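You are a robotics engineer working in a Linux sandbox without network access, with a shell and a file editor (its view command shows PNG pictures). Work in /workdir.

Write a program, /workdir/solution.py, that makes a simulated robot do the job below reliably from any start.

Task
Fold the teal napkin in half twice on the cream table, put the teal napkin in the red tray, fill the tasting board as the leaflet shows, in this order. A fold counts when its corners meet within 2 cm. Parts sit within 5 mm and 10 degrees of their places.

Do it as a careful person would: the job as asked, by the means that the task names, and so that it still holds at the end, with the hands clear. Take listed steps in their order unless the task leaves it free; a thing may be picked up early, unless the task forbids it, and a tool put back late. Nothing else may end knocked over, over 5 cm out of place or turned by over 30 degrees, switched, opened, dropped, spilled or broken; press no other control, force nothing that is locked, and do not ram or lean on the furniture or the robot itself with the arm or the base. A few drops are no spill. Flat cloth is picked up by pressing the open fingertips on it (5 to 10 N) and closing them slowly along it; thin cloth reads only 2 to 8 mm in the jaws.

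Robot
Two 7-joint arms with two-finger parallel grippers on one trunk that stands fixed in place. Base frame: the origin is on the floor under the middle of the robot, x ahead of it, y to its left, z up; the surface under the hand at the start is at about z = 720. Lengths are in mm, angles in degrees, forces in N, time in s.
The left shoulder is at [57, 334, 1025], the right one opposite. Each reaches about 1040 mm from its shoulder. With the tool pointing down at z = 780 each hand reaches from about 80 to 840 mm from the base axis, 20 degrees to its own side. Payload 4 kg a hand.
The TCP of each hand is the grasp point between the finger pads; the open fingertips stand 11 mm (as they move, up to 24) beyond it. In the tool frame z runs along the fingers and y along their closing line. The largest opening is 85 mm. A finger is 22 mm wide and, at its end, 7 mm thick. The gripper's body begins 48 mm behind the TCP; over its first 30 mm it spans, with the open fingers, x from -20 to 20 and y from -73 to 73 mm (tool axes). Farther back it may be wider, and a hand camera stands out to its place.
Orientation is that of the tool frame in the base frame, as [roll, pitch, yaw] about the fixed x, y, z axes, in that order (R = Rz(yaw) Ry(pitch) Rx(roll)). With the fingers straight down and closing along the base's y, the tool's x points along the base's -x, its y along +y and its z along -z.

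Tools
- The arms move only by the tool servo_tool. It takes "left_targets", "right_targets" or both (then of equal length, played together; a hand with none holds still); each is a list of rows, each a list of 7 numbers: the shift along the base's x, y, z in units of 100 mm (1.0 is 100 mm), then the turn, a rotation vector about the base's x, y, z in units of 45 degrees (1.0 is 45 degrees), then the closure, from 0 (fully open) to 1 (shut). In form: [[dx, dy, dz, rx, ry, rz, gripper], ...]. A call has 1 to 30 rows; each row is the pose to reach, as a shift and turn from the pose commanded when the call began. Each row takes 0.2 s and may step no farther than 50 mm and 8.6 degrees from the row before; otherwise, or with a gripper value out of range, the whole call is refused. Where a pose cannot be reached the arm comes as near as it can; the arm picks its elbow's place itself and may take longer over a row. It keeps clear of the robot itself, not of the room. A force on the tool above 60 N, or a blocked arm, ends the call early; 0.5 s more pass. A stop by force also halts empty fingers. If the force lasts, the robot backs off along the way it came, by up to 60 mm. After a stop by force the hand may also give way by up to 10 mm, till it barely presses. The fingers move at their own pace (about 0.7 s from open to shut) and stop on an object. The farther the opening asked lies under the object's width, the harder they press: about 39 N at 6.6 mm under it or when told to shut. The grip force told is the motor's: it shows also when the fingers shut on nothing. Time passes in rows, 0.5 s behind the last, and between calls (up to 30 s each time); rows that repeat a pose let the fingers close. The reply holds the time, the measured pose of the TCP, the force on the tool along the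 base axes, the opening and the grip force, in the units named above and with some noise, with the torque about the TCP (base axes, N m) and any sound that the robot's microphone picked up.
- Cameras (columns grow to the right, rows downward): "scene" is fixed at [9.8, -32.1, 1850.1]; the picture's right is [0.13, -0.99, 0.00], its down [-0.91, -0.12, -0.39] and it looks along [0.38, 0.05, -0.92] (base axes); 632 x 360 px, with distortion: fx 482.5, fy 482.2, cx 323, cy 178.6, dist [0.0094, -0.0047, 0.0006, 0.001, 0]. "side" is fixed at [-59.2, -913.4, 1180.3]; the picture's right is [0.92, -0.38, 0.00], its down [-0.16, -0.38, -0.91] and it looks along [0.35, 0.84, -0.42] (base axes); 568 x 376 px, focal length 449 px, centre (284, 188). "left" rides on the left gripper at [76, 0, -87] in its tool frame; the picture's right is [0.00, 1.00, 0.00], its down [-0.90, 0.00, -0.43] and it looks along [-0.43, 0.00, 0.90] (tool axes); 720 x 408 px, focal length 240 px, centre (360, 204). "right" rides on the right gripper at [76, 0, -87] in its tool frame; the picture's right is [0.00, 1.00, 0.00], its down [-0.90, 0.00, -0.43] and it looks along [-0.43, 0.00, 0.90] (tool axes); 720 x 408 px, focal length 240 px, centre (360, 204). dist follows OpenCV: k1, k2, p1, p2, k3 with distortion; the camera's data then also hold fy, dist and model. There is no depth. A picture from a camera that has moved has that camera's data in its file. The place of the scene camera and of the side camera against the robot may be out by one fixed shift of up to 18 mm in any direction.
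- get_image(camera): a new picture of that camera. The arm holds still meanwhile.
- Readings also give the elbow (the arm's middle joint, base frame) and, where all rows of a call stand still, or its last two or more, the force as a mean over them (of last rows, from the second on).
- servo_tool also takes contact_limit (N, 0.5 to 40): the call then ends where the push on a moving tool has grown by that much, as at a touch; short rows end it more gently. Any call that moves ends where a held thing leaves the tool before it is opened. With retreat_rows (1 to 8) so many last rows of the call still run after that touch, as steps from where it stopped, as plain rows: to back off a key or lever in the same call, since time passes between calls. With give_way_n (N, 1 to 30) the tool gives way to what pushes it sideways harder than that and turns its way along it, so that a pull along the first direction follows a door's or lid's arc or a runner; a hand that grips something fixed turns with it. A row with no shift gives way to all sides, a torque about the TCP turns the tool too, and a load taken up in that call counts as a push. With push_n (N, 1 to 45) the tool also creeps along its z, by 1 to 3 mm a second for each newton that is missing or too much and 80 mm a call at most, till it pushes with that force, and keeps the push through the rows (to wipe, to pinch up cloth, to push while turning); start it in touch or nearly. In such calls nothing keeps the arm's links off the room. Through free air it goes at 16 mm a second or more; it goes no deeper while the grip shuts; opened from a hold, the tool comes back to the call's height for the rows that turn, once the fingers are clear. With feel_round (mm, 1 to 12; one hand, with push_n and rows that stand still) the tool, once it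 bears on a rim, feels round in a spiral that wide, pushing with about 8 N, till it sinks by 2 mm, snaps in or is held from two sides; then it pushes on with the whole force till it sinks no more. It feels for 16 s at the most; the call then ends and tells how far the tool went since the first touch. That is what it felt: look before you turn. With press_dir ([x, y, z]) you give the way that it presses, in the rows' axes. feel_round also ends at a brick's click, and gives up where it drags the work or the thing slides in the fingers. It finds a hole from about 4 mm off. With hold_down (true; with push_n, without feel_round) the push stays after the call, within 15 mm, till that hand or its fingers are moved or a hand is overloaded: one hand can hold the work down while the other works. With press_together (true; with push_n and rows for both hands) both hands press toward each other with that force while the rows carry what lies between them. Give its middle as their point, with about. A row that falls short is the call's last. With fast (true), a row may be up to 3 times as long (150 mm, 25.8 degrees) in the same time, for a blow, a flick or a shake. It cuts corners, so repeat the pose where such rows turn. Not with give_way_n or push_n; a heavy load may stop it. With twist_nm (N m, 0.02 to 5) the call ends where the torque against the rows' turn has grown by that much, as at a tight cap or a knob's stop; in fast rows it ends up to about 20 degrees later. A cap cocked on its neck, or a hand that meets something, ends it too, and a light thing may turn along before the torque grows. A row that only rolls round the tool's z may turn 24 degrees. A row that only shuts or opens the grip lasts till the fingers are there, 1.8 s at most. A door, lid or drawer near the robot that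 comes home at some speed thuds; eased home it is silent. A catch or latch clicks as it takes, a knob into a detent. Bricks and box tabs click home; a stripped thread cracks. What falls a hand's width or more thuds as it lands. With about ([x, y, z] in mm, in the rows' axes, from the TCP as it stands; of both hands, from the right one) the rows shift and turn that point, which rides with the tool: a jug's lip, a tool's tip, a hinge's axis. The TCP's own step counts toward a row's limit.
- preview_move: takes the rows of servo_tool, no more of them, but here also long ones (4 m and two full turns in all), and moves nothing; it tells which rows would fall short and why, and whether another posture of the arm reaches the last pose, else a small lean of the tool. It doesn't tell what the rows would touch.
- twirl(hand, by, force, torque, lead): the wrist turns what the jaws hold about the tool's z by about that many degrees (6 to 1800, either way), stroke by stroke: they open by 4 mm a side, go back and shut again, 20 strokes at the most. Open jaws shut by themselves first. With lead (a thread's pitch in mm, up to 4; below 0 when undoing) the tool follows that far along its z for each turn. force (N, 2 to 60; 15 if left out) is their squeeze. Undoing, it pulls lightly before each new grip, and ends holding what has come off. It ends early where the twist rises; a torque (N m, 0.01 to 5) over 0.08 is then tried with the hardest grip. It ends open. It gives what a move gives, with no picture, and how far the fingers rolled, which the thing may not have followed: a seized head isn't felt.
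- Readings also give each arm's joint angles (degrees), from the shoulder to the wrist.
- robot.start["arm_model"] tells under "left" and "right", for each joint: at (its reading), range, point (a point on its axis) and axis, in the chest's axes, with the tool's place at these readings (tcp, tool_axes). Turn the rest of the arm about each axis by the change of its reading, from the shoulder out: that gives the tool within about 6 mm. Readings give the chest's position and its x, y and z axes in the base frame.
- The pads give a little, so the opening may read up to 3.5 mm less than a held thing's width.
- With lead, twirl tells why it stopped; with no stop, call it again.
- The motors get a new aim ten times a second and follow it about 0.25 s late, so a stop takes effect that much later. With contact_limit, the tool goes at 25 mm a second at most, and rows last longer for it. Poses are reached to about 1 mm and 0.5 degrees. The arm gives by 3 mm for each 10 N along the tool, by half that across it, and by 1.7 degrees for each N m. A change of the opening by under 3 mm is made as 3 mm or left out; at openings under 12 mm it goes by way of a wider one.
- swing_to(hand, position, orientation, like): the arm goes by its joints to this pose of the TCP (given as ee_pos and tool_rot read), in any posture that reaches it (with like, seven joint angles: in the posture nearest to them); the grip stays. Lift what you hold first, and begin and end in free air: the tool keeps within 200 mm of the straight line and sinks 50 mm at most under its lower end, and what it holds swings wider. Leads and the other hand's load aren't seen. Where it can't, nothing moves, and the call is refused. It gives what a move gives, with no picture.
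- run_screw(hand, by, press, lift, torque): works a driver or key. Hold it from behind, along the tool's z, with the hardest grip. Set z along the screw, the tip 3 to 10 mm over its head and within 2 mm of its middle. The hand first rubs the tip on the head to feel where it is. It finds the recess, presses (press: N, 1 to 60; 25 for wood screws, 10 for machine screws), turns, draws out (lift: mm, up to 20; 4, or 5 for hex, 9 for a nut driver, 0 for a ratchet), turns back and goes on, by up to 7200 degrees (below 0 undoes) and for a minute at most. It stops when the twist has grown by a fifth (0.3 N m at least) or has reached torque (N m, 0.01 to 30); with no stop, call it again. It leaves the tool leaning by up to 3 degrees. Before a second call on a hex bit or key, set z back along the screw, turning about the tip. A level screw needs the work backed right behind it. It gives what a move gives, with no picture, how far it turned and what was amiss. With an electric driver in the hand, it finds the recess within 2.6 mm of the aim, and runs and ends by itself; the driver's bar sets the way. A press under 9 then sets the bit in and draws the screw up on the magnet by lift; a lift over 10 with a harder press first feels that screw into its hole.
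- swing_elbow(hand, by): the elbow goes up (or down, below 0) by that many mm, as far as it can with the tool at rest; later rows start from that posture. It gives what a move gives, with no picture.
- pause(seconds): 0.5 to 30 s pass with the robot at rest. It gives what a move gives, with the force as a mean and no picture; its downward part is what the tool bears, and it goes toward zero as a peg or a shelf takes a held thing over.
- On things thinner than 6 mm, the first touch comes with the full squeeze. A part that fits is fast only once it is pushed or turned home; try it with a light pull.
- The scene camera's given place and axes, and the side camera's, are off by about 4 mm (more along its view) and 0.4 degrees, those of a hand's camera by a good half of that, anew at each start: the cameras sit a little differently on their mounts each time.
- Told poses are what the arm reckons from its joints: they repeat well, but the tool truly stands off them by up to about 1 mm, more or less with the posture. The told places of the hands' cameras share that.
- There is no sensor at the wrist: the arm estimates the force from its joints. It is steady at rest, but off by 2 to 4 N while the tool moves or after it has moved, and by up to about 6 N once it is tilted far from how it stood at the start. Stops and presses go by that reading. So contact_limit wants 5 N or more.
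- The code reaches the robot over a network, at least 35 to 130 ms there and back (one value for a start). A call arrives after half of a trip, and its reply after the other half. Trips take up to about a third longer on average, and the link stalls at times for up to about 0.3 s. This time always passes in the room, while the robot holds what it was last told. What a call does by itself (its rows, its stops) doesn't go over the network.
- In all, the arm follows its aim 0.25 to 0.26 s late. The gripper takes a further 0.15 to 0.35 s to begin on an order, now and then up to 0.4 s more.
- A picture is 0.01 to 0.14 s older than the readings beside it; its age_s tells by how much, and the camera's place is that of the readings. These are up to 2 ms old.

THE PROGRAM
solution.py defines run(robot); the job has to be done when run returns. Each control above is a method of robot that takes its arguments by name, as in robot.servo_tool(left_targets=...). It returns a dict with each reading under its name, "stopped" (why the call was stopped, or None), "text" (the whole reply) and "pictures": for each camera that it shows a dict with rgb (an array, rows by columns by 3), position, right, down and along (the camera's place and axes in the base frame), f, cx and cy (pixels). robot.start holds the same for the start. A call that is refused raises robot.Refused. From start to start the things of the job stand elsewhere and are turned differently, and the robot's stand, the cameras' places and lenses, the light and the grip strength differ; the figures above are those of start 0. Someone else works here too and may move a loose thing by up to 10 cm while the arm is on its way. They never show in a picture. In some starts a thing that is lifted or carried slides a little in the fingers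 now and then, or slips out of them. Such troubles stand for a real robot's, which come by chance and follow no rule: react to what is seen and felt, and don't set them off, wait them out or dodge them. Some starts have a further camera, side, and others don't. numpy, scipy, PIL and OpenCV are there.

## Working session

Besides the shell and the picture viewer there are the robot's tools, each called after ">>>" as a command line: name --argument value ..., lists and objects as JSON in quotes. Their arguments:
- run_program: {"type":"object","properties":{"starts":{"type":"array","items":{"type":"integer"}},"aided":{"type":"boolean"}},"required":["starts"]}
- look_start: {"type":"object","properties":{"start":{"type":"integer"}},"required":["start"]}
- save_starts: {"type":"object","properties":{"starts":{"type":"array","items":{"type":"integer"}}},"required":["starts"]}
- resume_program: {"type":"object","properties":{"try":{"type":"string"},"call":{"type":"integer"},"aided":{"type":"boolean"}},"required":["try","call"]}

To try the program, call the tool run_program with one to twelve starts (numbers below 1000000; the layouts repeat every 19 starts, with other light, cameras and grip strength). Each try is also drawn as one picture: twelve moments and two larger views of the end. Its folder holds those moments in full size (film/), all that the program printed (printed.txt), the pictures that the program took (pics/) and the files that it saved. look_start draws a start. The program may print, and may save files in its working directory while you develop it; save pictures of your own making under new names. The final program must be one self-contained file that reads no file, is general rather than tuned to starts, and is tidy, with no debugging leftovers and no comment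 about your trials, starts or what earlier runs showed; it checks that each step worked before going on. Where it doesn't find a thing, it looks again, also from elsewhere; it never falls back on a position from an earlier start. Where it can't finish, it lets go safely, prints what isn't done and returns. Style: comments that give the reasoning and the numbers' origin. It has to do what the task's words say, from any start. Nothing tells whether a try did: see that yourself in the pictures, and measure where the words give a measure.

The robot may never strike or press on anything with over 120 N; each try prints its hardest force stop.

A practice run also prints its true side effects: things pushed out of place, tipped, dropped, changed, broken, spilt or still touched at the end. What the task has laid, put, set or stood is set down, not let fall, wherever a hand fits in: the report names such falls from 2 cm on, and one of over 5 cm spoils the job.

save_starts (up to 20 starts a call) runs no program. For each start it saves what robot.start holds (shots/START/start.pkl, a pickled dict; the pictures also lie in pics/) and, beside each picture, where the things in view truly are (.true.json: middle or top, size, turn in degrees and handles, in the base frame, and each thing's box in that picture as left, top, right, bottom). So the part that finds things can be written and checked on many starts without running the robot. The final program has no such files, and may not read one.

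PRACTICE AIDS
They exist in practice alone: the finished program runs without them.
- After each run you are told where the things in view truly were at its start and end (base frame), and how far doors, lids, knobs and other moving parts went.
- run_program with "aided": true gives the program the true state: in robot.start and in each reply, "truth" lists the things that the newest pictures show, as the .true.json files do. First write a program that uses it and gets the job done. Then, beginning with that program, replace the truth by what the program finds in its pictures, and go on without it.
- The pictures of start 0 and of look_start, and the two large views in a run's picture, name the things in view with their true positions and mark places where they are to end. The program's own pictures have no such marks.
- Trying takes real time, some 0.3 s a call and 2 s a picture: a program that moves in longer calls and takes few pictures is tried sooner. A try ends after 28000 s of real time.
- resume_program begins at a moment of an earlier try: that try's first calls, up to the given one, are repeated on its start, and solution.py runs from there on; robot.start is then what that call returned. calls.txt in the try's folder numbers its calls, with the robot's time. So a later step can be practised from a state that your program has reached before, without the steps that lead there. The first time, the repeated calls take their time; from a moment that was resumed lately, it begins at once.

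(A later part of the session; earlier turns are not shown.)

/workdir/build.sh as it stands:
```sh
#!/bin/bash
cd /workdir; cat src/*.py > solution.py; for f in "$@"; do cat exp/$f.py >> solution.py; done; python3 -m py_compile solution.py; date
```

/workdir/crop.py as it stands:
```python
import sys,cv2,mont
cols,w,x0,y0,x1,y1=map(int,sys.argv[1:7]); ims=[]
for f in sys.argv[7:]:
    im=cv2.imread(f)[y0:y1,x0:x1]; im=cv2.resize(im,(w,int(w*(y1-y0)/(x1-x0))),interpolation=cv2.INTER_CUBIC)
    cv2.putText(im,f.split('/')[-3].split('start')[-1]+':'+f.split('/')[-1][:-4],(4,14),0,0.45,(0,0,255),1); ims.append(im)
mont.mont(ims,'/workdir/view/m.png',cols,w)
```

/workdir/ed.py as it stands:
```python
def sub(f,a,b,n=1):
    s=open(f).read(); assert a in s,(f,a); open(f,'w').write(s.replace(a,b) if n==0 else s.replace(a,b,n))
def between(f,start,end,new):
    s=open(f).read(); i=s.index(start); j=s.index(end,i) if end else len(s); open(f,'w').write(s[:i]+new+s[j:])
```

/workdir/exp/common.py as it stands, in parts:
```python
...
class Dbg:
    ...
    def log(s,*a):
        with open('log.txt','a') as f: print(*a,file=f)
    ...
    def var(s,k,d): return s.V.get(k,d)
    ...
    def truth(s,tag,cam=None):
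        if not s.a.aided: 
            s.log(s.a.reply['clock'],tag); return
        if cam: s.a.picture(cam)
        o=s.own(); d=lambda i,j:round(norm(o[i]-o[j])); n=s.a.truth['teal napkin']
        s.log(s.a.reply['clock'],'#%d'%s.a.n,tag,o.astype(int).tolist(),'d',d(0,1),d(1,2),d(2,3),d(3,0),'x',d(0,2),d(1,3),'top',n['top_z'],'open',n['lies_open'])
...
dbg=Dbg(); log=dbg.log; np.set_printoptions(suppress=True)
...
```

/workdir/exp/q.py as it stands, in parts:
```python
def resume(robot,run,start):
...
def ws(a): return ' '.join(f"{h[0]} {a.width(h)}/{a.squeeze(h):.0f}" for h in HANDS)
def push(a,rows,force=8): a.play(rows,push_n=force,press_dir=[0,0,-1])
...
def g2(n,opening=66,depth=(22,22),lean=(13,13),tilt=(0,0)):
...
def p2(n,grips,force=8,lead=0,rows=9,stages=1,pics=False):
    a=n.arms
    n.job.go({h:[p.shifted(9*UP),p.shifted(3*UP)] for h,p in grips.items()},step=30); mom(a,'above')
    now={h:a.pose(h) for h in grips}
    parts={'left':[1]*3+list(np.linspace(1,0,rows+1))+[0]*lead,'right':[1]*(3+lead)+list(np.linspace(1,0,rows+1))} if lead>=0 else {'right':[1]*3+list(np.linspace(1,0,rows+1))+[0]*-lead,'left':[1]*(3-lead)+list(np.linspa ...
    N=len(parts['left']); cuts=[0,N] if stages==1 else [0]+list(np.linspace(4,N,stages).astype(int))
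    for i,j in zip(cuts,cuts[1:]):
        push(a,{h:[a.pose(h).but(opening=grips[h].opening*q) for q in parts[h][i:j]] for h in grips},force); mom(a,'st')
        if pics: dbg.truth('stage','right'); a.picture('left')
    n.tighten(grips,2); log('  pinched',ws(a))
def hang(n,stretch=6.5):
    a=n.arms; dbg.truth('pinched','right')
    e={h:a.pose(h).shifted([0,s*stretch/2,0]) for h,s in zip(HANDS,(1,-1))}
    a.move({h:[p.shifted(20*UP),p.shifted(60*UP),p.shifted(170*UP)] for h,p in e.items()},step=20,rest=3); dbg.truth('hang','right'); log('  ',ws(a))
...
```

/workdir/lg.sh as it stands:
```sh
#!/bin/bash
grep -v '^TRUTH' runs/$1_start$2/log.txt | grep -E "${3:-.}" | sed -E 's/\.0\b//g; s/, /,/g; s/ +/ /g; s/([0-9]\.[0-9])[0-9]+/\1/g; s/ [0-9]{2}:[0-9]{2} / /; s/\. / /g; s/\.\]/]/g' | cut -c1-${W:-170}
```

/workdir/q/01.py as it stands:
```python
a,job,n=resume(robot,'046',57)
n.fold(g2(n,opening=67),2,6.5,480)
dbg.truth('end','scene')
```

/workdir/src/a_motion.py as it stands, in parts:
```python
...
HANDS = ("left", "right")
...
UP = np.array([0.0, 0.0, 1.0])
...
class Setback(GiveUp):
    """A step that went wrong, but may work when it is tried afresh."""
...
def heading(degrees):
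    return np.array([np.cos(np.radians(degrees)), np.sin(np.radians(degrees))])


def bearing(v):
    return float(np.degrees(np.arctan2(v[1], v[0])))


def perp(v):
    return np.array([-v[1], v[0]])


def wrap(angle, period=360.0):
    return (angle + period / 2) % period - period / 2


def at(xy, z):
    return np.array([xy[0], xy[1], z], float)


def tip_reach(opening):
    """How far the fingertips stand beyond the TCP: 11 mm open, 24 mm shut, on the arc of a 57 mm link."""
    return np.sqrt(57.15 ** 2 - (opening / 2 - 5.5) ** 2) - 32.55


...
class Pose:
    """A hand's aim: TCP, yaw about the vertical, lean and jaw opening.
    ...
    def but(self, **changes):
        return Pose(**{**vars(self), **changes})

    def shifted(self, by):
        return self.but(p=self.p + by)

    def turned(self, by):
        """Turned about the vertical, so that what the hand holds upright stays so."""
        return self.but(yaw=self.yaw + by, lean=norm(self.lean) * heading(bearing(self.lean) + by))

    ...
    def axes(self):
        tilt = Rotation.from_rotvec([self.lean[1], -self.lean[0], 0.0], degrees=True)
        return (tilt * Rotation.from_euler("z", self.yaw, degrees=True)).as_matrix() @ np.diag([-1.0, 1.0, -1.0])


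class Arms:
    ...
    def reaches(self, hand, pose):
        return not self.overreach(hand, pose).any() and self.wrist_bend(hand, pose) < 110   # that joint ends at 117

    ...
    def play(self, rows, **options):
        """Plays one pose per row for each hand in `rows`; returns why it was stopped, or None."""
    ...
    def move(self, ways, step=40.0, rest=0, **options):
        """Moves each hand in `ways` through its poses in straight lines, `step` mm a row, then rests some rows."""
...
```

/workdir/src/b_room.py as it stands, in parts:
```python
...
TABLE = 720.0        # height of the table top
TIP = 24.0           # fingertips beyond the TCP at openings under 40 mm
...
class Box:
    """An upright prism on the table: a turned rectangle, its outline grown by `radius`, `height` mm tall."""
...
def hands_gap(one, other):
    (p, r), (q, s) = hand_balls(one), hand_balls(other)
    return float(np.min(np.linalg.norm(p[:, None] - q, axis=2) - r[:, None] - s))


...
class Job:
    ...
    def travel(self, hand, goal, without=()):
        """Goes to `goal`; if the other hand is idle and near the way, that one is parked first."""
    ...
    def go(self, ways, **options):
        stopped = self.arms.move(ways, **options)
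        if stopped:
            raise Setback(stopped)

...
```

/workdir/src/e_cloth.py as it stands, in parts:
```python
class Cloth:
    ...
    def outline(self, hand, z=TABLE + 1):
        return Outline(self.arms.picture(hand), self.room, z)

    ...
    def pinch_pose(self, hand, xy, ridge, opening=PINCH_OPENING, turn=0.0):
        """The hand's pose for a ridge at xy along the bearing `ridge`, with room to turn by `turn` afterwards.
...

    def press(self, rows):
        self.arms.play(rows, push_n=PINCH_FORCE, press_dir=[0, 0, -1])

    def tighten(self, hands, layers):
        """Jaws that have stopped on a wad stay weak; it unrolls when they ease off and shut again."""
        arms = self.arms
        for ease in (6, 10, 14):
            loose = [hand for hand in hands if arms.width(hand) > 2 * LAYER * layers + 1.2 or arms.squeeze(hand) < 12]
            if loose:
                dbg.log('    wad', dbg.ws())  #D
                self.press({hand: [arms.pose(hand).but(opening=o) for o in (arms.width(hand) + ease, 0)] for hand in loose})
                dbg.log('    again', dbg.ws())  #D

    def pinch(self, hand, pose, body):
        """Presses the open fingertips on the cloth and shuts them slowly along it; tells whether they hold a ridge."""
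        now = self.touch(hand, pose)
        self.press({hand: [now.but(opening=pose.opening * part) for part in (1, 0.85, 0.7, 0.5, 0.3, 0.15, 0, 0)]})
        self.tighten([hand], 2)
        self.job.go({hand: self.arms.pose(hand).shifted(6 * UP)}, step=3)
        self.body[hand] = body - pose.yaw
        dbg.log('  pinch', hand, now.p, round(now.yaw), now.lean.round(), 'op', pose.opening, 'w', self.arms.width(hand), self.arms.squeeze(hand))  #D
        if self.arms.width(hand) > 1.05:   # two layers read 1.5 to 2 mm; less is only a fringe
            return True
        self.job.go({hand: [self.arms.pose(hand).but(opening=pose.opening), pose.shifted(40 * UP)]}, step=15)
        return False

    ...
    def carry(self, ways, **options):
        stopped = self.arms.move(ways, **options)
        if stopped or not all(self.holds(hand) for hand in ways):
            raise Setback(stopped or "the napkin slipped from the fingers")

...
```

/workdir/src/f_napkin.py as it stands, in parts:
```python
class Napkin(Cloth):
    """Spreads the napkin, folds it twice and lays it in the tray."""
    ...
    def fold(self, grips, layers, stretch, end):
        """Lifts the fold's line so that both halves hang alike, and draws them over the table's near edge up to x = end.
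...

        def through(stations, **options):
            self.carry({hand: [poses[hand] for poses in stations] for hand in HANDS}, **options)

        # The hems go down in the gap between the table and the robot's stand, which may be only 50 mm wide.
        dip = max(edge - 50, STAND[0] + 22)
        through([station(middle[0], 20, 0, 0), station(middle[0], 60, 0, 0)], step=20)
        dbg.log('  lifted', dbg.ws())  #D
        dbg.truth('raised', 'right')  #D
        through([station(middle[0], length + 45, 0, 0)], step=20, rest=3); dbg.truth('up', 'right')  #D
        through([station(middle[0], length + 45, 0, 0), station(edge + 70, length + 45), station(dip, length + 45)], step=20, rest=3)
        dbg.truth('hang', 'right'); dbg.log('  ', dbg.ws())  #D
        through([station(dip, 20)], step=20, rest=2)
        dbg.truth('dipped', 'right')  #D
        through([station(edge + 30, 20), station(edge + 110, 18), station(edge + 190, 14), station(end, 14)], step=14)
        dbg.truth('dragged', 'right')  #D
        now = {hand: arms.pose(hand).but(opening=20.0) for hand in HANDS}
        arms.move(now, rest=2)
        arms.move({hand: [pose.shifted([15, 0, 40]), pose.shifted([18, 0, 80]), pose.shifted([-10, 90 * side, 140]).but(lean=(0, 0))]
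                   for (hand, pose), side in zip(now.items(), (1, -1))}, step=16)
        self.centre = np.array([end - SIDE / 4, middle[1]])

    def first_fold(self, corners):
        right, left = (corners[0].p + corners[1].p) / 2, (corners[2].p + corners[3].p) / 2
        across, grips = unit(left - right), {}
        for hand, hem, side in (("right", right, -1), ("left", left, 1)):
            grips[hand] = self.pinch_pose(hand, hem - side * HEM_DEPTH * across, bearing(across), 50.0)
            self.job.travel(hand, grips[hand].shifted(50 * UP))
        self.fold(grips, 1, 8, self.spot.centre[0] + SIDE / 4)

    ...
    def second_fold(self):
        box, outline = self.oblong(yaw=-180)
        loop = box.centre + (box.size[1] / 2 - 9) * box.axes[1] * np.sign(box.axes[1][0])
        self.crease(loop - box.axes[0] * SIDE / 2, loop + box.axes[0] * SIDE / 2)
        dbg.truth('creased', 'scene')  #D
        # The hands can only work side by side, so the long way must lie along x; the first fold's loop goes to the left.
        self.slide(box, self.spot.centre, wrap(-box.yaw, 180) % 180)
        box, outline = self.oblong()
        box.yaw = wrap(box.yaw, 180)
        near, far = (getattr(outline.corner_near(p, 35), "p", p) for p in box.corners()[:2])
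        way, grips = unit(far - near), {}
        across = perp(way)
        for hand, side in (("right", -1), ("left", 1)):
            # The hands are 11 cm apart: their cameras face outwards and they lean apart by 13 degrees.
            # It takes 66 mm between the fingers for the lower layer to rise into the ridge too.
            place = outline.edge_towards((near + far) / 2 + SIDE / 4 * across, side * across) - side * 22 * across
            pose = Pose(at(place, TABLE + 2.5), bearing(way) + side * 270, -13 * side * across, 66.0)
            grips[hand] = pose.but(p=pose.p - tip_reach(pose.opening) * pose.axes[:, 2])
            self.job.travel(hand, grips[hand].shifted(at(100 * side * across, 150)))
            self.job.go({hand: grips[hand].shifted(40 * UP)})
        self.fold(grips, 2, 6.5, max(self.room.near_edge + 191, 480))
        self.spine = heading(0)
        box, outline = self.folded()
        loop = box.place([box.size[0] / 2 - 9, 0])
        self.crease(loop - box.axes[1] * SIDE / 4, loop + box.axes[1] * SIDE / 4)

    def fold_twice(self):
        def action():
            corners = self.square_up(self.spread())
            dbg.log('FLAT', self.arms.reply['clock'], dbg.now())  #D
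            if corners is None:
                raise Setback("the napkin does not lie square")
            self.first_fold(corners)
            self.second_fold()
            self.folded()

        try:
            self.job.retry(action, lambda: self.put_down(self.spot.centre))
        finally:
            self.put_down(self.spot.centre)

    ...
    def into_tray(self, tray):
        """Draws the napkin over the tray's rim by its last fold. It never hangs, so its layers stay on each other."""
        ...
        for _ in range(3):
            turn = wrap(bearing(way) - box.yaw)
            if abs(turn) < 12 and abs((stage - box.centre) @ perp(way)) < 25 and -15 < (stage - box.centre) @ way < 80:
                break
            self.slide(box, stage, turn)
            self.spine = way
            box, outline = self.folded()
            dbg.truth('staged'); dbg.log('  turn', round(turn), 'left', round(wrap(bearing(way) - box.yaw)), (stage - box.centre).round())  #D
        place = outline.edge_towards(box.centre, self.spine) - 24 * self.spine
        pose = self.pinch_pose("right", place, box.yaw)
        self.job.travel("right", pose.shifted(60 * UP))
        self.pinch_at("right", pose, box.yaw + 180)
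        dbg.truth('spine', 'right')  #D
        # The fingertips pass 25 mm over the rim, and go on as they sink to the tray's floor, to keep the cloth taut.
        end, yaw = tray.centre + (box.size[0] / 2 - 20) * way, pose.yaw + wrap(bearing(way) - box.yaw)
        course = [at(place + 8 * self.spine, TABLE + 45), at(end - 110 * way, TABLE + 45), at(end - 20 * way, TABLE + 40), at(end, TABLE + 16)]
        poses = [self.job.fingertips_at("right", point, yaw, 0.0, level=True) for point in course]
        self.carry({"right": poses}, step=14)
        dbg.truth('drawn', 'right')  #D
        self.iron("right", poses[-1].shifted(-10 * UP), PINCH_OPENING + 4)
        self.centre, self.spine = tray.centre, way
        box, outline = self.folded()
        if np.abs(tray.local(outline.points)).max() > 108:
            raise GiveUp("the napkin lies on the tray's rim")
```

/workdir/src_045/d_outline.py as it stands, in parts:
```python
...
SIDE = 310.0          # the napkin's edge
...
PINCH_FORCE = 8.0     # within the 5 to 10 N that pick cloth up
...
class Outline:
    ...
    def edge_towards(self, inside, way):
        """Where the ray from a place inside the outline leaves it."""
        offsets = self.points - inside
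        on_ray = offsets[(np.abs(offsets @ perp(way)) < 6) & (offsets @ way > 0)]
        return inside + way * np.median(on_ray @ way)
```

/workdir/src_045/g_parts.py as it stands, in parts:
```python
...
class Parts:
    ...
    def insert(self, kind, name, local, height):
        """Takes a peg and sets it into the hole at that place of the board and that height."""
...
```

>>> resume_program --try "046_start57" --call 139 --aided true

```text
start 57: the program ran to its end; ended at 369 s after 25 calls; force stops 0; side effects: none; picture: runs/050_start57/film.png
truly, at the start (base frame, mm): teal napkin middle [493.0, -136.0, 740.0], its own corners [[496.0, -26.0, 721.0], [550.0, -143.0, 739.0], [552.0, -195.0, 721.0], [437.0, -163.0, 721.0]], 21% lying open; cream table top [505.0, -100.0, 720.0], turned -90.0 degrees; red tray top [384.0, -403.0, 724.0], turned -84.0 degrees; vanilla taster middle [428.0, 224.0, 750.0], turned 161.0 degrees; wafer roll middle [557.0, 356.0, 762.0], turned -95.0 degrees; gelato spoon middle [547.0, 237.0, 771.0], turned -95.0 degrees; strawberry taster middle [460.0, 82.0, 750.0], turned -44.0 degrees; wafer roll middle [554.0, 317.0, 762.0], turned -95.0 degrees; gelato spoon middle [543.0, 197.0, 771.0], turned -95.0 degrees; chocolate taster middle [466.0, 393.0, 750.0], turned 99.0 degrees; wafer roll middle [550.0, 277.0, 762.0], turned -95.0 degrees; gelato spoon middle [540.0, 157.0, 771.0], turned -95.0 degrees; table number middle [536.0, 117.0, 771.0], turned -95.0 degrees; garnish rack middle [547.0, 237.0, 734.0], turned -95.0 degrees; tasting leaflet middle [699.0, 310.0, 853.0], turned -90.0 degrees; tasting board middle [330.0, 225.0, 730.0], turned -90.0 degrees
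truly, at the end (base frame, mm): teal napkin middle [435.0, -161.0, 724.0], its own corners [[377.0, -244.0, 721.0], [364.0, -231.0, 733.0], [360.0, -241.0, 729.0], [357.0, -227.0, 724.0]], 26% lying open; cream table top [505.0, -100.0, 720.0], turned -90.0 degrees; red tray top [384.0, -483.0, 724.0], turned -84.0 degrees; vanilla taster middle [428.0, 224.0, 750.0], turned 161.0 degrees; wafer roll middle [557.0, 356.0, 762.0], turned -95.0 degrees; gelato spoon middle [547.0, 237.0, 771.0], turned -95.0 degrees; strawberry taster middle [460.0, 82.0, 750.0], turned -44.0 degrees; wafer roll middle [554.0, 317.0, 762.0], turned -95.0 degrees; gelato spoon middle [543.0, 197.0, 771.0], turned -95.0 degrees; chocolate taster middle [466.0, 393.0, 750.0], turned 99.0 degrees; wafer roll middle [550.0, 277.0, 762.0], turned -95.0 degrees; gelato spoon middle [540.0, 157.0, 771.0], turned -95.0 degrees; table number middle [536.0, 117.0, 771.0], turned -95.0 degrees; red tray middle [384.0, -483.0, 730.0], turned -84.0 degrees; garnish rack middle [547.0, 237.0, 734.0], turned -95.0 degrees; tasting board middle [330.0, 225.0, 730.0], turned -90.0 degrees
```

```bash
cd /workdir; for r in 050; do W=200 ./lg.sh $r 57 | grep -v -E 'spot|area|look'; done; python3 crop.py 3 560 120 0 600 300 $(ls runs/050_start57/pics/*right.png | tail -6)
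```

```text
VARIANT /workdir/q/00.py n.fold(g2(n,opening=66),2,6.5,480)
 pinched l 3.2/18 r 3.2/18
347.9 #12 pinched [[570,-238,727],[328,-229,728],[327,-233,724],[579,-235,721]] d 242 6 252 11 x 243 251 top 754 open 0.4
 lifted l 3.2/19 r 2.8/18
349.3 #14 raised [[544,-239,727],[352,-231,728],[351,-234,724],[553,-236,721]] d 192 5 202 11 x 193 201 top 810 open 0.3
351.8 #16 up [[471,-239,779],[431,-230,775],[436,-237,771],[455,-222,761]] d 41 9 26 29 x 36 29 top 924 open 0.0
356 #18 hang [[185,-235,774],[151,-230,779],[160,-239,773],[174,-210,753]] d 35 14 38 34 x 25 40 top 922 open 0.0
 l 3.2/18 r 2.8/18
358.6 #20 dipped [[184,-237,625],[164,-229,733],[146,-233,646],[166,-215,606]] d 110 89 48 34 x 44 128 top 772 open 0.0
364.2 #22 dragged [[377,-243,721],[362,-231,731],[361,-241,729],[357,-227,724]] d 22 10 15 26 x 18 9 top 763 open 0.2
369.2 #25 end [[377,-244,721],[364,-231,733],[360,-241,729],[357,-227,724]] d 22 11 15 26 x 19 12 top 742 open 0.2
```

View /workdir/view/m.png

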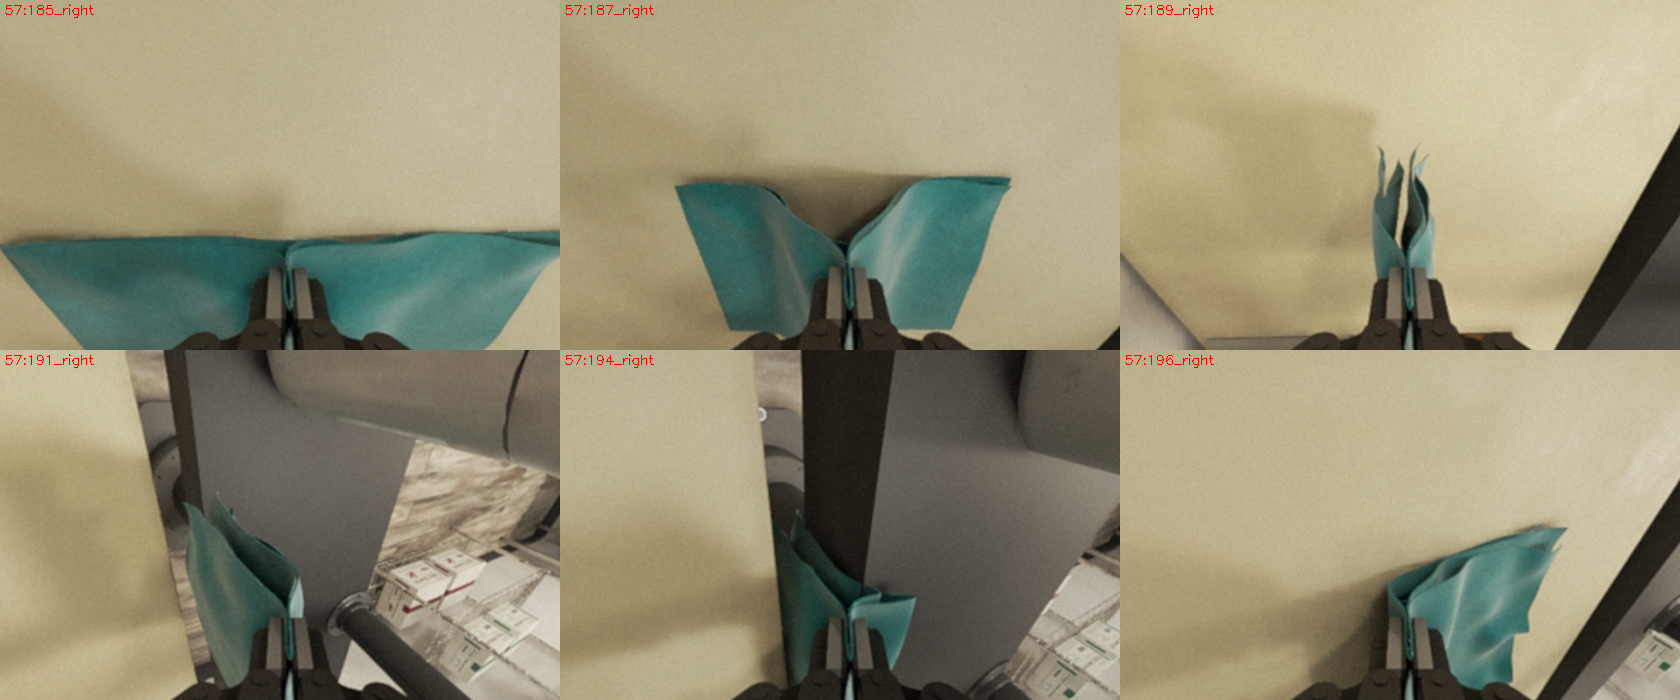

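```bash
cd /workdir && python3 - <<'E'
import cv2,numpy as np,glob
fs=sorted(glob.glob('runs/050_start57/pics/*right.png'))[-6:-2]+sorted(glob.glob('runs/048_start57/pics/*right.png'))[-2:]+['runs/047_start57/pics/%d_right.png'%k for k in (190,193)]
ims=[]
for f in fs:
    im=cv2.imread(f)[150:300,310:410]; im=np.clip(255*(im/255.)**0.7,0,255).astype(np.uint8); im=cv2.resize(im,None,fx=4,fy=4,interpolation=cv2.INTER_CUBIC); cv2.putText(im,f[5:8]+f[-14:-10],(5,20),0,0.6,(0,0,255),2); ims.append(im)
cv2.imwrite('view/m.png',np.vstack([np.hstack(ims[:4]),np.hstack(ims[4:])]))
E
```

```text
(no output)
```

View /workdir/view/m.png

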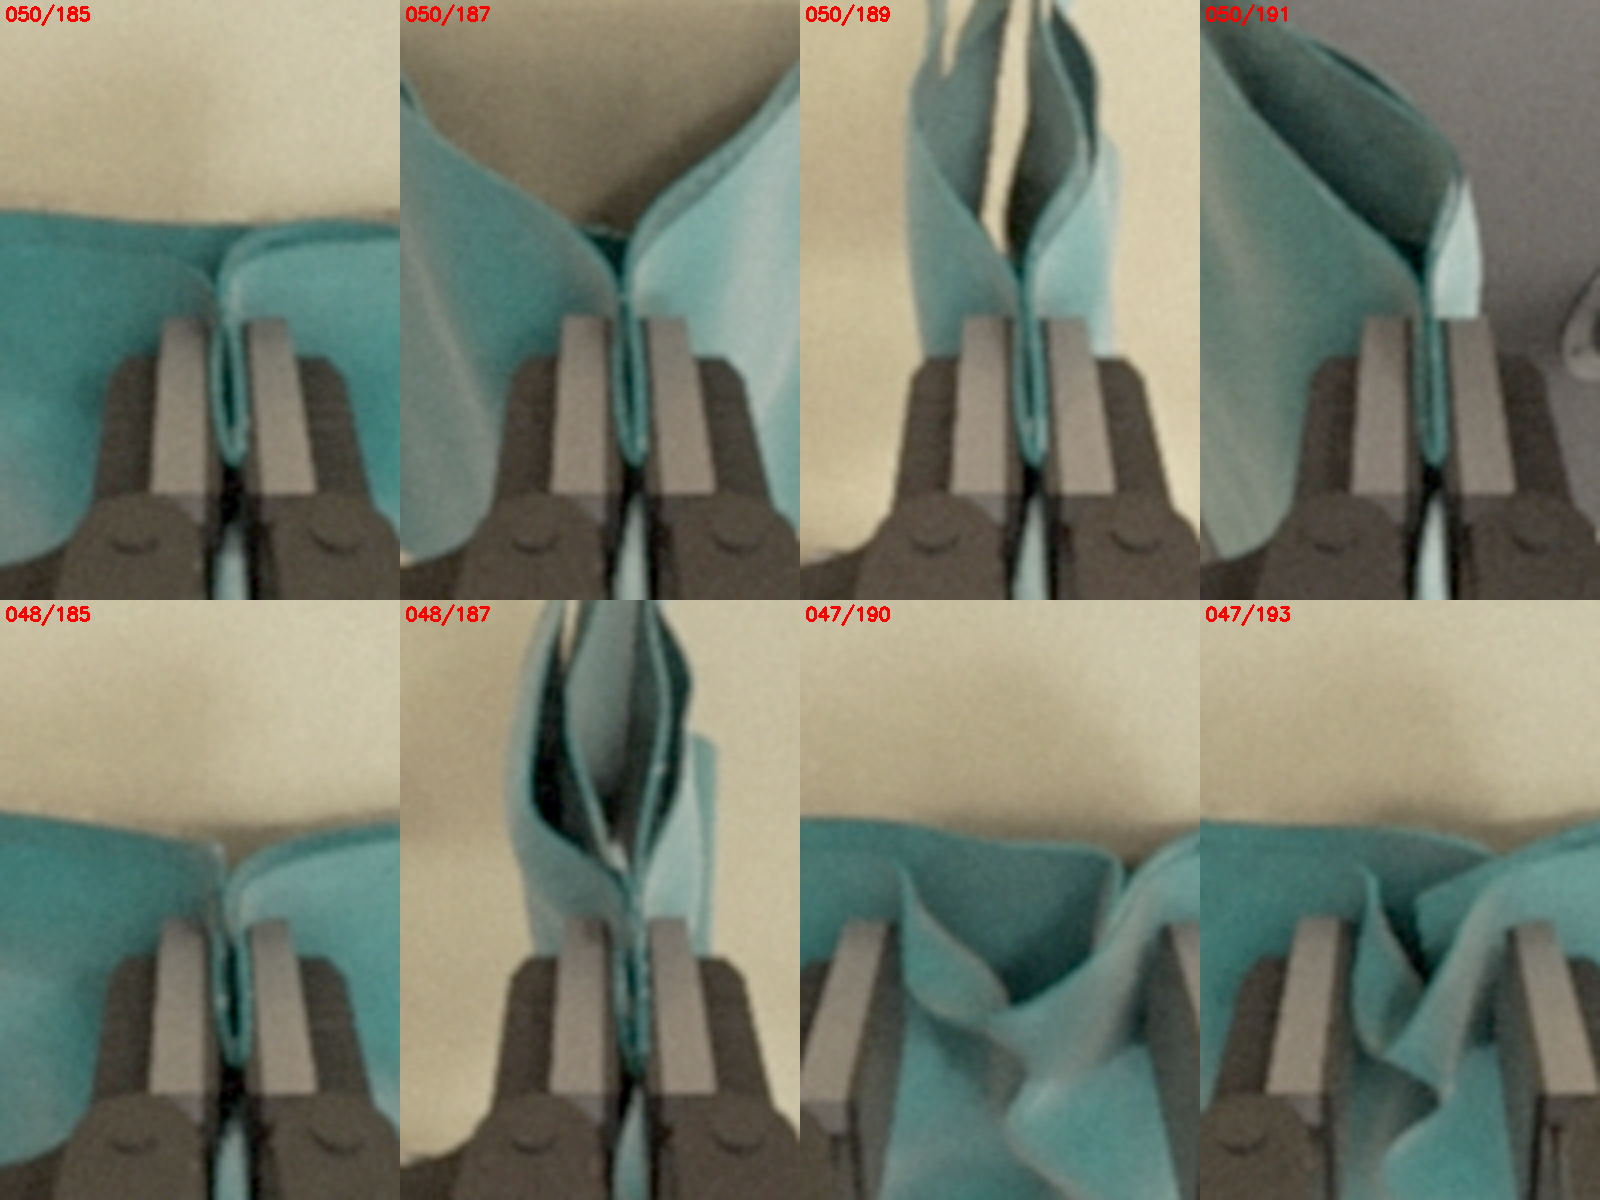

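```bash
cd /workdir && rm -f q/*; cat > /tmp/g.py <<'E'
import sys; sys.path.insert(0,'/workdir')
src=''.join(open(f'/workdir/src/{f}').read() for f in ('a_motion.py','b_room.py')); exec(src)
def gap(dr,dl,lr,ll):
    P=[]
    for side,d,l in ((-1,dr,lr),(1,dl,ll)):
        p=Pose([450,side*(78-d),720+11*np.sin(np.radians(l))],side*270,[0,-l*side],66); p.p=p.p-tip_reach(66)*p.axes[:,2]; P.append(p)
    return round(hands_gap(*P))
for c in [(22,22,13,13),(17,21,0,24),(17,21,0,20),(17,21,0,16),(17,21,2,16),(17,17,0,0),(17,20,0,10)]: print(c,gap(*c))
E
python3 /tmp/g.py
```

```text
(22, 22, 13, 13) 26
(17, 21, 0, 24) 28
(17, 21, 0, 20) 16
(17, 21, 0, 16) 5
(17, 21, 2, 16) 10
(17, 17, 0, 0) -38
(17, 20, 0, 10) -12
```

```bash
cd /workdir && python3 - <<'E'
from ed import *
f='src/f_napkin.py'
between(f,'''        for hand, side in (("right", -1), ("left", 1)):
            # The hands are 11 cm apart''','''    def fold_twice''','''        for hand, side, depth, lean in (("right", -1, *dbg.var('R', (17, 0))), ("left", 1, *dbg.var('L', (21, 21)))):
            # The hands are 12 cm apart, so their cameras face outwards and one has to lean away. That is the one on the
            # first fold: on the loose hems, the lower layer would slide into the gap under a leaning fingertip.
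            # It takes 66 mm between the fingers for the lower layer to rise into the ridge too.
            place = outline.edge_towards((near + far) / 2 + SIDE / 4 * across, side * across) - side * depth * across
            pose = Pose(at(place, TABLE + 11 * np.sin(np.radians(lean))), bearing(way) + side * 270, -lean * side * across, dbg.var('op', 66.0))
            grips[hand] = pose.but(p=pose.p - tip_reach(pose.opening) * pose.axes[:, 2])
            self.job.travel(hand, grips[hand].shifted(at(100 * side * across, 150)))
            self.job.go({hand: grips[hand].shifted(40 * UP)})
        self.fold(grips, 2, 6.5, max(self.room.near_edge + 191, 480))
        self.spine = heading(0)

''')
between(f,'''        place = outline.edge_towards(box.centre, self.spine) - 24''','''        self.centre, self.spine = tray.centre, way''','''        # One finger stands on the layers and the other on the table behind the fold, which it pushes up between the pads.
        ridge = 34.0
        place = outline.edge_towards(box.centre, self.spine) + (7 - ridge) / 2 * self.spine
        pose = self.pinch_pose("right", place, box.yaw + 90, ridge + 7)
        pose.lean -= 2 * self.spine
        self.job.travel("right", pose.shifted(60 * UP))
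        if not self.pinch("right", pose, box.yaw + 180, 4, 5.0):
            raise Setback("the fingers shut on no cloth")
        dbg.truth('spine', 'right')  #D
        # The fingertips pass 25 mm over the rim, and go on as they sink to the tray's floor, to keep the cloth taut.
        end, taken = tray.centre + (box.size[0] / 2 - ridge) * way, self.arms.pose("right").turned(wrap(bearing(way) - box.yaw))
        course = [(at(place + 8 * self.spine, TABLE + 45), 10), (at(end - 110 * way, TABLE + 45), 25), (at(end - 20 * way, TABLE + 40), 30), (at(end, TABLE + 20), 30)]
        poses = [self.pitched("right", taken, point, way, pitch) for point, pitch in course]
        self.carry({"right": poses}, step=14)
        dbg.truth('drawn', 'right')  #D
        self.lay_over({"right": way})
''')
between(f,'''        now = {hand: arms.pose(hand).but(opening=20.0) for hand in HANDS}''','''        self.centre = np.array([end''','''        self.lay_over(dict.fromkeys(HANDS, heading(0)))
        arms.move({hand: arms.pose(hand).shifted([-28, 90 * side, 60]).but(lean=(0, 0)) for hand, side in zip(HANDS, (1, -1))}, step=25)
''')
sub(f,'''    def first_fold(self''','''    def pitched(self, hand, like, tips, way, pitch):
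        """The pose `like` with its fingertips at `tips`, pointing back against `way` by `pitch` or as reach allows."""
        for pitch in sorted(range(-21, 46, 3), key=lambda other: abs(other - pitch)):
            pose = like.but(lean=(like.lean @ perp(way)) * perp(way) - pitch * way)
            pose.p = tips - TIP * pose.axes[:, 2]
            if self.arms.reaches(hand, pose):
                break
        return pose

    def lay_over(self, ways):
        """Lets go of a fold and rises slantwise along the way that it was drawn, so that its ridge falls forwards."""
        now = {hand: self.arms.pose(hand).but(opening=20.0) for hand in ways}
        self.arms.move(now, rest=2)
        self.arms.move({hand: [now[hand].shifted(at(15 * way, 40)), now[hand].shifted(at(18 * way, 80))] for hand, way in ways.items()}, step=16)

    def first_fold(self''')
sub(f,'''        dbg.truth('raised', 'right')  #D
''','')
f='src/e_cloth.py'
sub(f,'''    def press(self, rows):
        self.arms.play(rows, push_n=PINCH_FORCE,''','''    def press(self, rows, force=PINCH_FORCE):
        self.arms.play(rows, push_n=force,''')
sub(f,'def tighten(self, hands, layers):','def tighten(self, hands, layers, force=PINCH_FORCE):')
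sub(f,'for hand in loose})\n','for hand in loose}, force)\n')
sub(f,'def pinch(self, hand, pose, body):','def pinch(self, hand, pose, body, layers=2, force=PINCH_FORCE):')
sub(f,'0.3, 0.15, 0, 0)]})\n        self.tighten([hand], 2)','0.3, 0.15, 0, 0)]}, force)\n        self.tighten([hand], layers, force)')
sub('exp/q.py',"def hang(n,","""def fold_tray(n):
    src=Napkin.second_fold
    cr,sl=n.crease,n.slide; n.crease=lambda *a:None; n.slide=lambda *a:None; ob=n.oblong; first=[1]
    def oblong(**k):
        if first: first.pop(); return Box((0,0),0,(1,1),0),None
        return ob(**k)
    n.oblong=oblong; n.second_fold(); n.crease,n.slide=cr,sl
    n.into_tray(n.room.things['tray']); dbg.truth('END','scene')
def hang(n,""")
open('q/00.py','w').write(f"a,job,n=resume(robot,'046',57)\nfold_tray(n)\n")
E
./build.sh common q
```

```text
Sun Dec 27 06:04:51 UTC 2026
```

>>> resume_program --try "046_start57" --call 139 --aided true

```text
start 57: the program ran to its end; ended at 433 s after 52 calls; force stops 0; side effects: none; picture: runs/051_start57/film.png
truly, at the start (base frame, mm): teal napkin middle [493.0, -136.0, 740.0], its own corners [[496.0, -26.0, 721.0], [550.0, -143.0, 739.0], [552.0, -195.0, 721.0], [437.0, -163.0, 721.0]], 21% lying open; cream table top [505.0, -100.0, 720.0], turned -90.0 degrees; red tray top [384.0, -403.0, 724.0], turned -84.0 degrees; vanilla taster middle [428.0, 224.0, 750.0], turned 161.0 degrees; wafer roll middle [557.0, 356.0, 762.0], turned -95.0 degrees; gelato spoon middle [547.0, 237.0, 771.0], turned -95.0 degrees; strawberry taster middle [460.0, 82.0, 750.0], turned -44.0 degrees; wafer roll middle [554.0, 317.0, 762.0], turned -95.0 degrees; gelato spoon middle [543.0, 197.0, 771.0], turned -95.0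 degrees; chocolate taster middle [466.0, 393.0, 750.0], turned 99.0 degrees; wafer roll middle [550.0, 277.0, 762.0], turned -95.0 degrees; gelato spoon middle [540.0, 157.0, 771.0], turned -95.0 degrees; table number middle [536.0, 117.0, 771.0], turned -95.0 degrees; garnish rack middle [547.0, 237.0, 734.0], turned -95.0 degrees; tasting leaflet middle [699.0, 310.0, 853.0], turned -90.0 degrees; tasting board middle [330.0, 225.0, 730.0], turned -90.0 degrees
truly, at the end (base frame, mm): teal napkin middle [392.0, -470.0, 729.0], its own corners [[325.0, -391.0, 725.0], [332.0, -402.0, 735.0], [329.0, -387.0, 733.0], [337.0, -380.0, 733.0]], 26% lying open; cream table top [505.0, -100.0, 720.0], turned -90.0 degrees; red tray top [384.0, -483.0, 724.0], turned -84.0 degrees; vanilla taster middle [428.0, 224.0, 750.0], turned 161.0 degrees; wafer roll middle [557.0, 356.0, 762.0], turned -95.0 degrees; gelato spoon middle [547.0, 237.0, 771.0], turned -95.0 degrees; strawberry taster middle [460.0, 82.0, 750.0], turned -44.0 degrees; wafer roll middle [554.0, 317.0, 762.0], turned -95.0 degrees; gelato spoon middle [543.0, 197.0, 771.0], turned -95.0 degrees; chocolate taster middle [466.0, 393.0, 750.0], turned 99.0 degrees; wafer roll middle [550.0, 277.0, 762.0], turned -95.0 degrees; gelato spoon middle [540.0, 157.0, 771.0], turned -95.0 degrees; table number middle [536.0, 117.0, 771.0], turned -95.0 degrees; red tray middle [384.0, -483.0, 730.0], turned -84.0 degrees; tasting board middle [330.0, 225.0, 730.0], turned -90.0 degrees; garnish rack middle [547.0, 237.0, 734.0], turned -95.0 degrees
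```

```bash
cd /workdir; for r in 051; do W=200 ./lg.sh $r 57 | grep -v -E 'spot'; done; python3 crop.py 3 560 120 0 600 300 $(ls runs/051_start57/pics/*right.png | tail -10)
```

```text
VARIANT /workdir/q/00.py fold_tray(n)
321 #2 creased [[601,-238,728],[293,-224,729],[293,-228,724],[605,-240,721]] d 308 6 312 8 x 308 313 top 729 open 0.5
322.4 #4 look [[601,-238,728],[293,-224,729],[293,-228,724],[605,-240,721]] d 308 6 312 8 x 308 313 top 729 open 0.5
 area 0.5 True [156.5 312 ] [([301,-71],89,[153,309]),([296,-225],91,[306,153]),([602,-237],93,[152,306]),([612,-83],89,[309,152])]
 pinched l 3.2/18 r 3.2/21
348.6 #13 pinched [[570,-237,727],[327,-228,728],[325,-232,724],[577,-235,721]] d 243 6 252 9 x 245 250 top 753 open 0.4
 lifted l 3.2/18 r 2.8/22
352.4 #16 up [[471,-238,774],[427,-228,775],[428,-238,770],[441,-218,761]] d 45 11 25 38 x 43 22 top 924 open 0.0
356.7 #18 hang [[176,-238,770],[138,-216,781],[142,-240,774],[159,-226,757]] d 45 25 28 25 x 34 33 top 919 open 0.0
 l 2.8/17 r 2.8/22
359.3 #20 dipped [[178,-238,619],[130,-207,741],[162,-213,678],[158,-224,607]] d 135 71 72 27 x 66 138 top 785 open 0.1
364.8 #22 dragged [[363,-238,721],[357,-212,731],[360,-234,731],[350,-228,729]] d 28 22 12 18 x 11 18 top 761 open 0.2
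384.5 #30 look [[362,-238,721],[357,-213,731],[359,-234,731],[349,-228,729]] d 27 21 12 18 x 11 17 top 743 open 0.2
 area 0.2 True [155.6 161.8] [([362,-82],93,[144,149]),([350,-226],109,[28,143]),([510,-245],87,[148,148]),([515,-92],95,[152,148])]
396.6 #37 look [[273,-209,721],[288,-200,730],[275,-204,730],[280,-194,728]] d 20 14 11 18 x 10 10 top 740 open 0.2
 area 0.2 True [154.8 161.6] [([281,-193],108,[28,144]),([300,-354],86,[143,149]),([444,-329],94,[153,142]),([426,-175],92,[144,149])]
396.6 #37 staged [[273,-209,721],[288,-200,730],[275,-204,730],[280,-194,728]] d 20 14 11 18 x 10 10 top 740 open 0.2
 turn -80 left -4 [-2 -3]
 wad l 85.2/0 r 5.6/4
 again l 85.2/0 r 4/6
 wad l 85.2/0 r 4/6
 again l 85.2/0 r 2/22
 pinch right [ 374.7 -324.9 744.3] -170 [-0 2] op 41 w 2 21.7
421.3 #45 spine [[277,-211,721],[288,-213,731],[279,-206,729],[285,-197,728]] d 15 12 11 18 x 10 17 top 767 open 0.2
425.9 #47 drawn [[325,-391,725],[332,-402,735],[329,-387,732],[337,-380,733]] d 16 16 11 18 x 9 23 top 772 open 0.2
433 #51 look [[325,-391,725],[332,-402,735],[329,-387,733],[337,-380,733]] d 16 15 11 18 x 10 23 top 751 open 0.2
 area 0.2 True [167.1 156.4] [([337,-379],104,[28,146]),([317,-544],103,[94,43]),([453,-558],99,[153,83]),([483,-406],91,[144,153])]
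433 #52 END [[325,-391,725],[332,-402,735],[329,-387,733],[337,-380,733]] d 16 15 11 18 x 10 23 top 751 open 0.2
```

View /workdir/view/m.png

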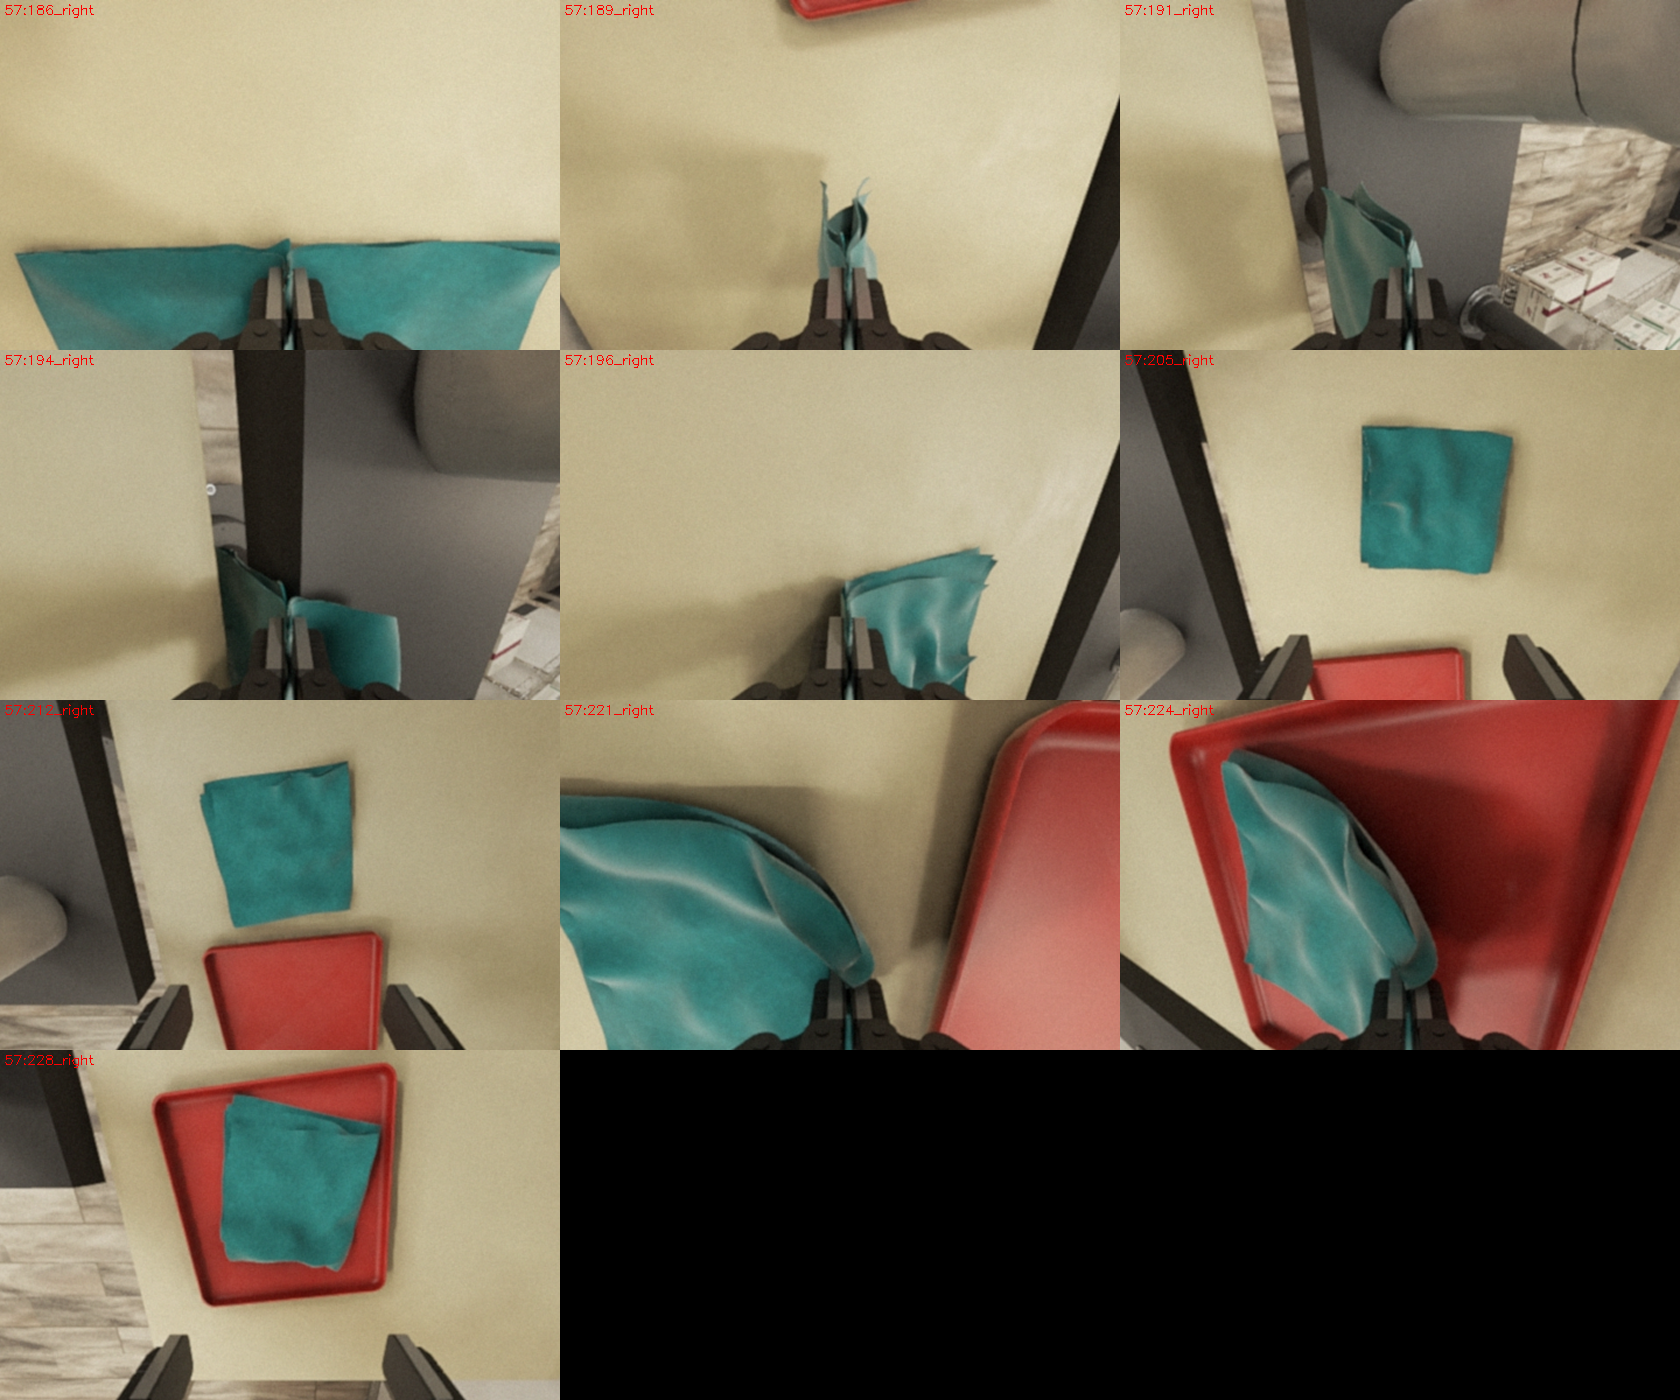

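```bash
cd /workdir && rm -f q/*; python3 - <<'E'
from ed import *
sub('exp/q.py',"def hang(n,","""def gv(n,**k): return g2(n,**{**dict(depth=(17,21),lean=(0,21)),**k})
def seq(n,grips,lift=15,force=8):
    a=n.arms
    for h in ('left','right'):
        p=grips[h]; n.job.go({h:[p.shifted(9*UP),p.shifted(3*UP)]},step=30); now=a.pose(h)
        push(a,{h:[now.but(opening=p.opening*q) for q in [1]*3+list(np.linspace(1,0,10))]},force); n.tighten([h],2)
        if h=='left': n.job.go({h:a.pose(h).shifted(lift*UP)},step=8); dbg.truth('stage','right')
    n.job.go({'left':a.pose('left').shifted(-lift*UP)}); log('  pinched',ws(a))
def hang(n,""")
V=['p2(n,gv(n),lead=3,stages=3,pics=True)','seq(n,gv(n))','p2(n,gv(n,opening=48),lead=2,stages=3,pics=True)','p2(n,gv(n,tilt=(-2,0)),force=10)','p2(n,gv(n,opening=82),stages=3,pics=True)']
for k,v in enumerate(V): open(f'/workdir/q/{k:02d}.py','w').write(f"a,job,n=resume(robot,'046',57)\n{v}\nhang(n)\n")
E
sed -i "s/if pics: dbg.truth('stage','right'); a.picture('left')/if pics and i and j<N: dbg.truth('stage','right')/" exp/q.py; ./build.sh common q
```

```text
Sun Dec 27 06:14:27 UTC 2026
```

>>> resume_program --try "046_start57" --call 139 --aided true

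```text
start 57: the program ran to its end; ended at 374 s after 20 calls; force stops 0; side effects: tf napkin is still touched; picture: runs/052_start57/film.png
truly, at the start (base frame, mm): teal napkin middle [493.0, -136.0, 740.0], its own corners [[496.0, -26.0, 721.0], [550.0, -143.0, 739.0], [552.0, -195.0, 721.0], [437.0, -163.0, 721.0]], 21% lying open; cream table top [505.0, -100.0, 720.0], turned -90.0 degrees; red tray top [384.0, -403.0, 724.0], turned -84.0 degrees; vanilla taster middle [428.0, 224.0, 750.0], turned 161.0 degrees; wafer roll middle [557.0, 356.0, 762.0], turned -95.0 degrees; gelato spoon middle [547.0, 237.0, 771.0], turned -95.0 degrees; strawberry taster middle [460.0, 82.0, 750.0], turned -44.0 degrees; wafer roll middle [554.0, 317.0, 762.0], turned -95.0 degrees; gelato spoon middle [543.0, 197.0, 771.0], turned -95.0 degrees; chocolate taster middle [466.0, 393.0, 750.0], turned 99.0 degrees; wafer roll middle [550.0, 277.0, 762.0], turned -95.0 degrees; gelato spoon middle [540.0, 157.0, 771.0], turned -95.0 degrees; table number middle [536.0, 117.0, 771.0], turned -95.0 degrees; garnish rack middle [547.0, 237.0, 734.0], turned -95.0 degrees; tasting leaflet middle [699.0, 310.0, 853.0], turned -90.0 degrees; tasting board middle [330.0, 225.0, 730.0], turned -90.0 degrees
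truly, at the end (base frame, mm): teal napkin middle [453.0, -160.0, 833.0], its own corners [[460.0, -234.0, 766.0], [430.0, -230.0, 767.0], [438.0, -233.0, 763.0], [455.0, -221.0, 745.0]], 5% lying open; cream table top [505.0, -100.0, 720.0], turned -90.0 degrees; red tray top [384.0, -483.0, 724.0], turned -84.0 degrees; vanilla taster middle [428.0, 224.0, 750.0], turned 161.0 degrees; wafer roll middle [557.0, 356.0, 762.0], turned -95.0 degrees; gelato spoon middle [547.0, 237.0, 771.0], turned -95.0 degrees; strawberry taster middle [460.0, 82.0, 750.0], turned -44.0 degrees; wafer roll middle [554.0, 317.0, 762.0], turned -95.0 degrees; gelato spoon middle [543.0, 197.0, 771.0], turned -95.0 degrees; chocolate taster middle [466.0, 393.0, 750.0], turned 99.0 degrees; wafer roll middle [550.0, 277.0, 762.0], turned -95.0 degrees; gelato spoon middle [540.0, 157.0, 771.0], turned -95.0 degrees; table number middle [536.0, 117.0, 771.0], turned -95.0 degrees; red tray middle [384.0, -483.0, 730.0], turned -84.0 degrees; garnish rack middle [547.0, 237.0, 734.0], turned -95.0 degrees; tasting board middle [330.0, 225.0, 730.0], turned -90.0 degrees
```

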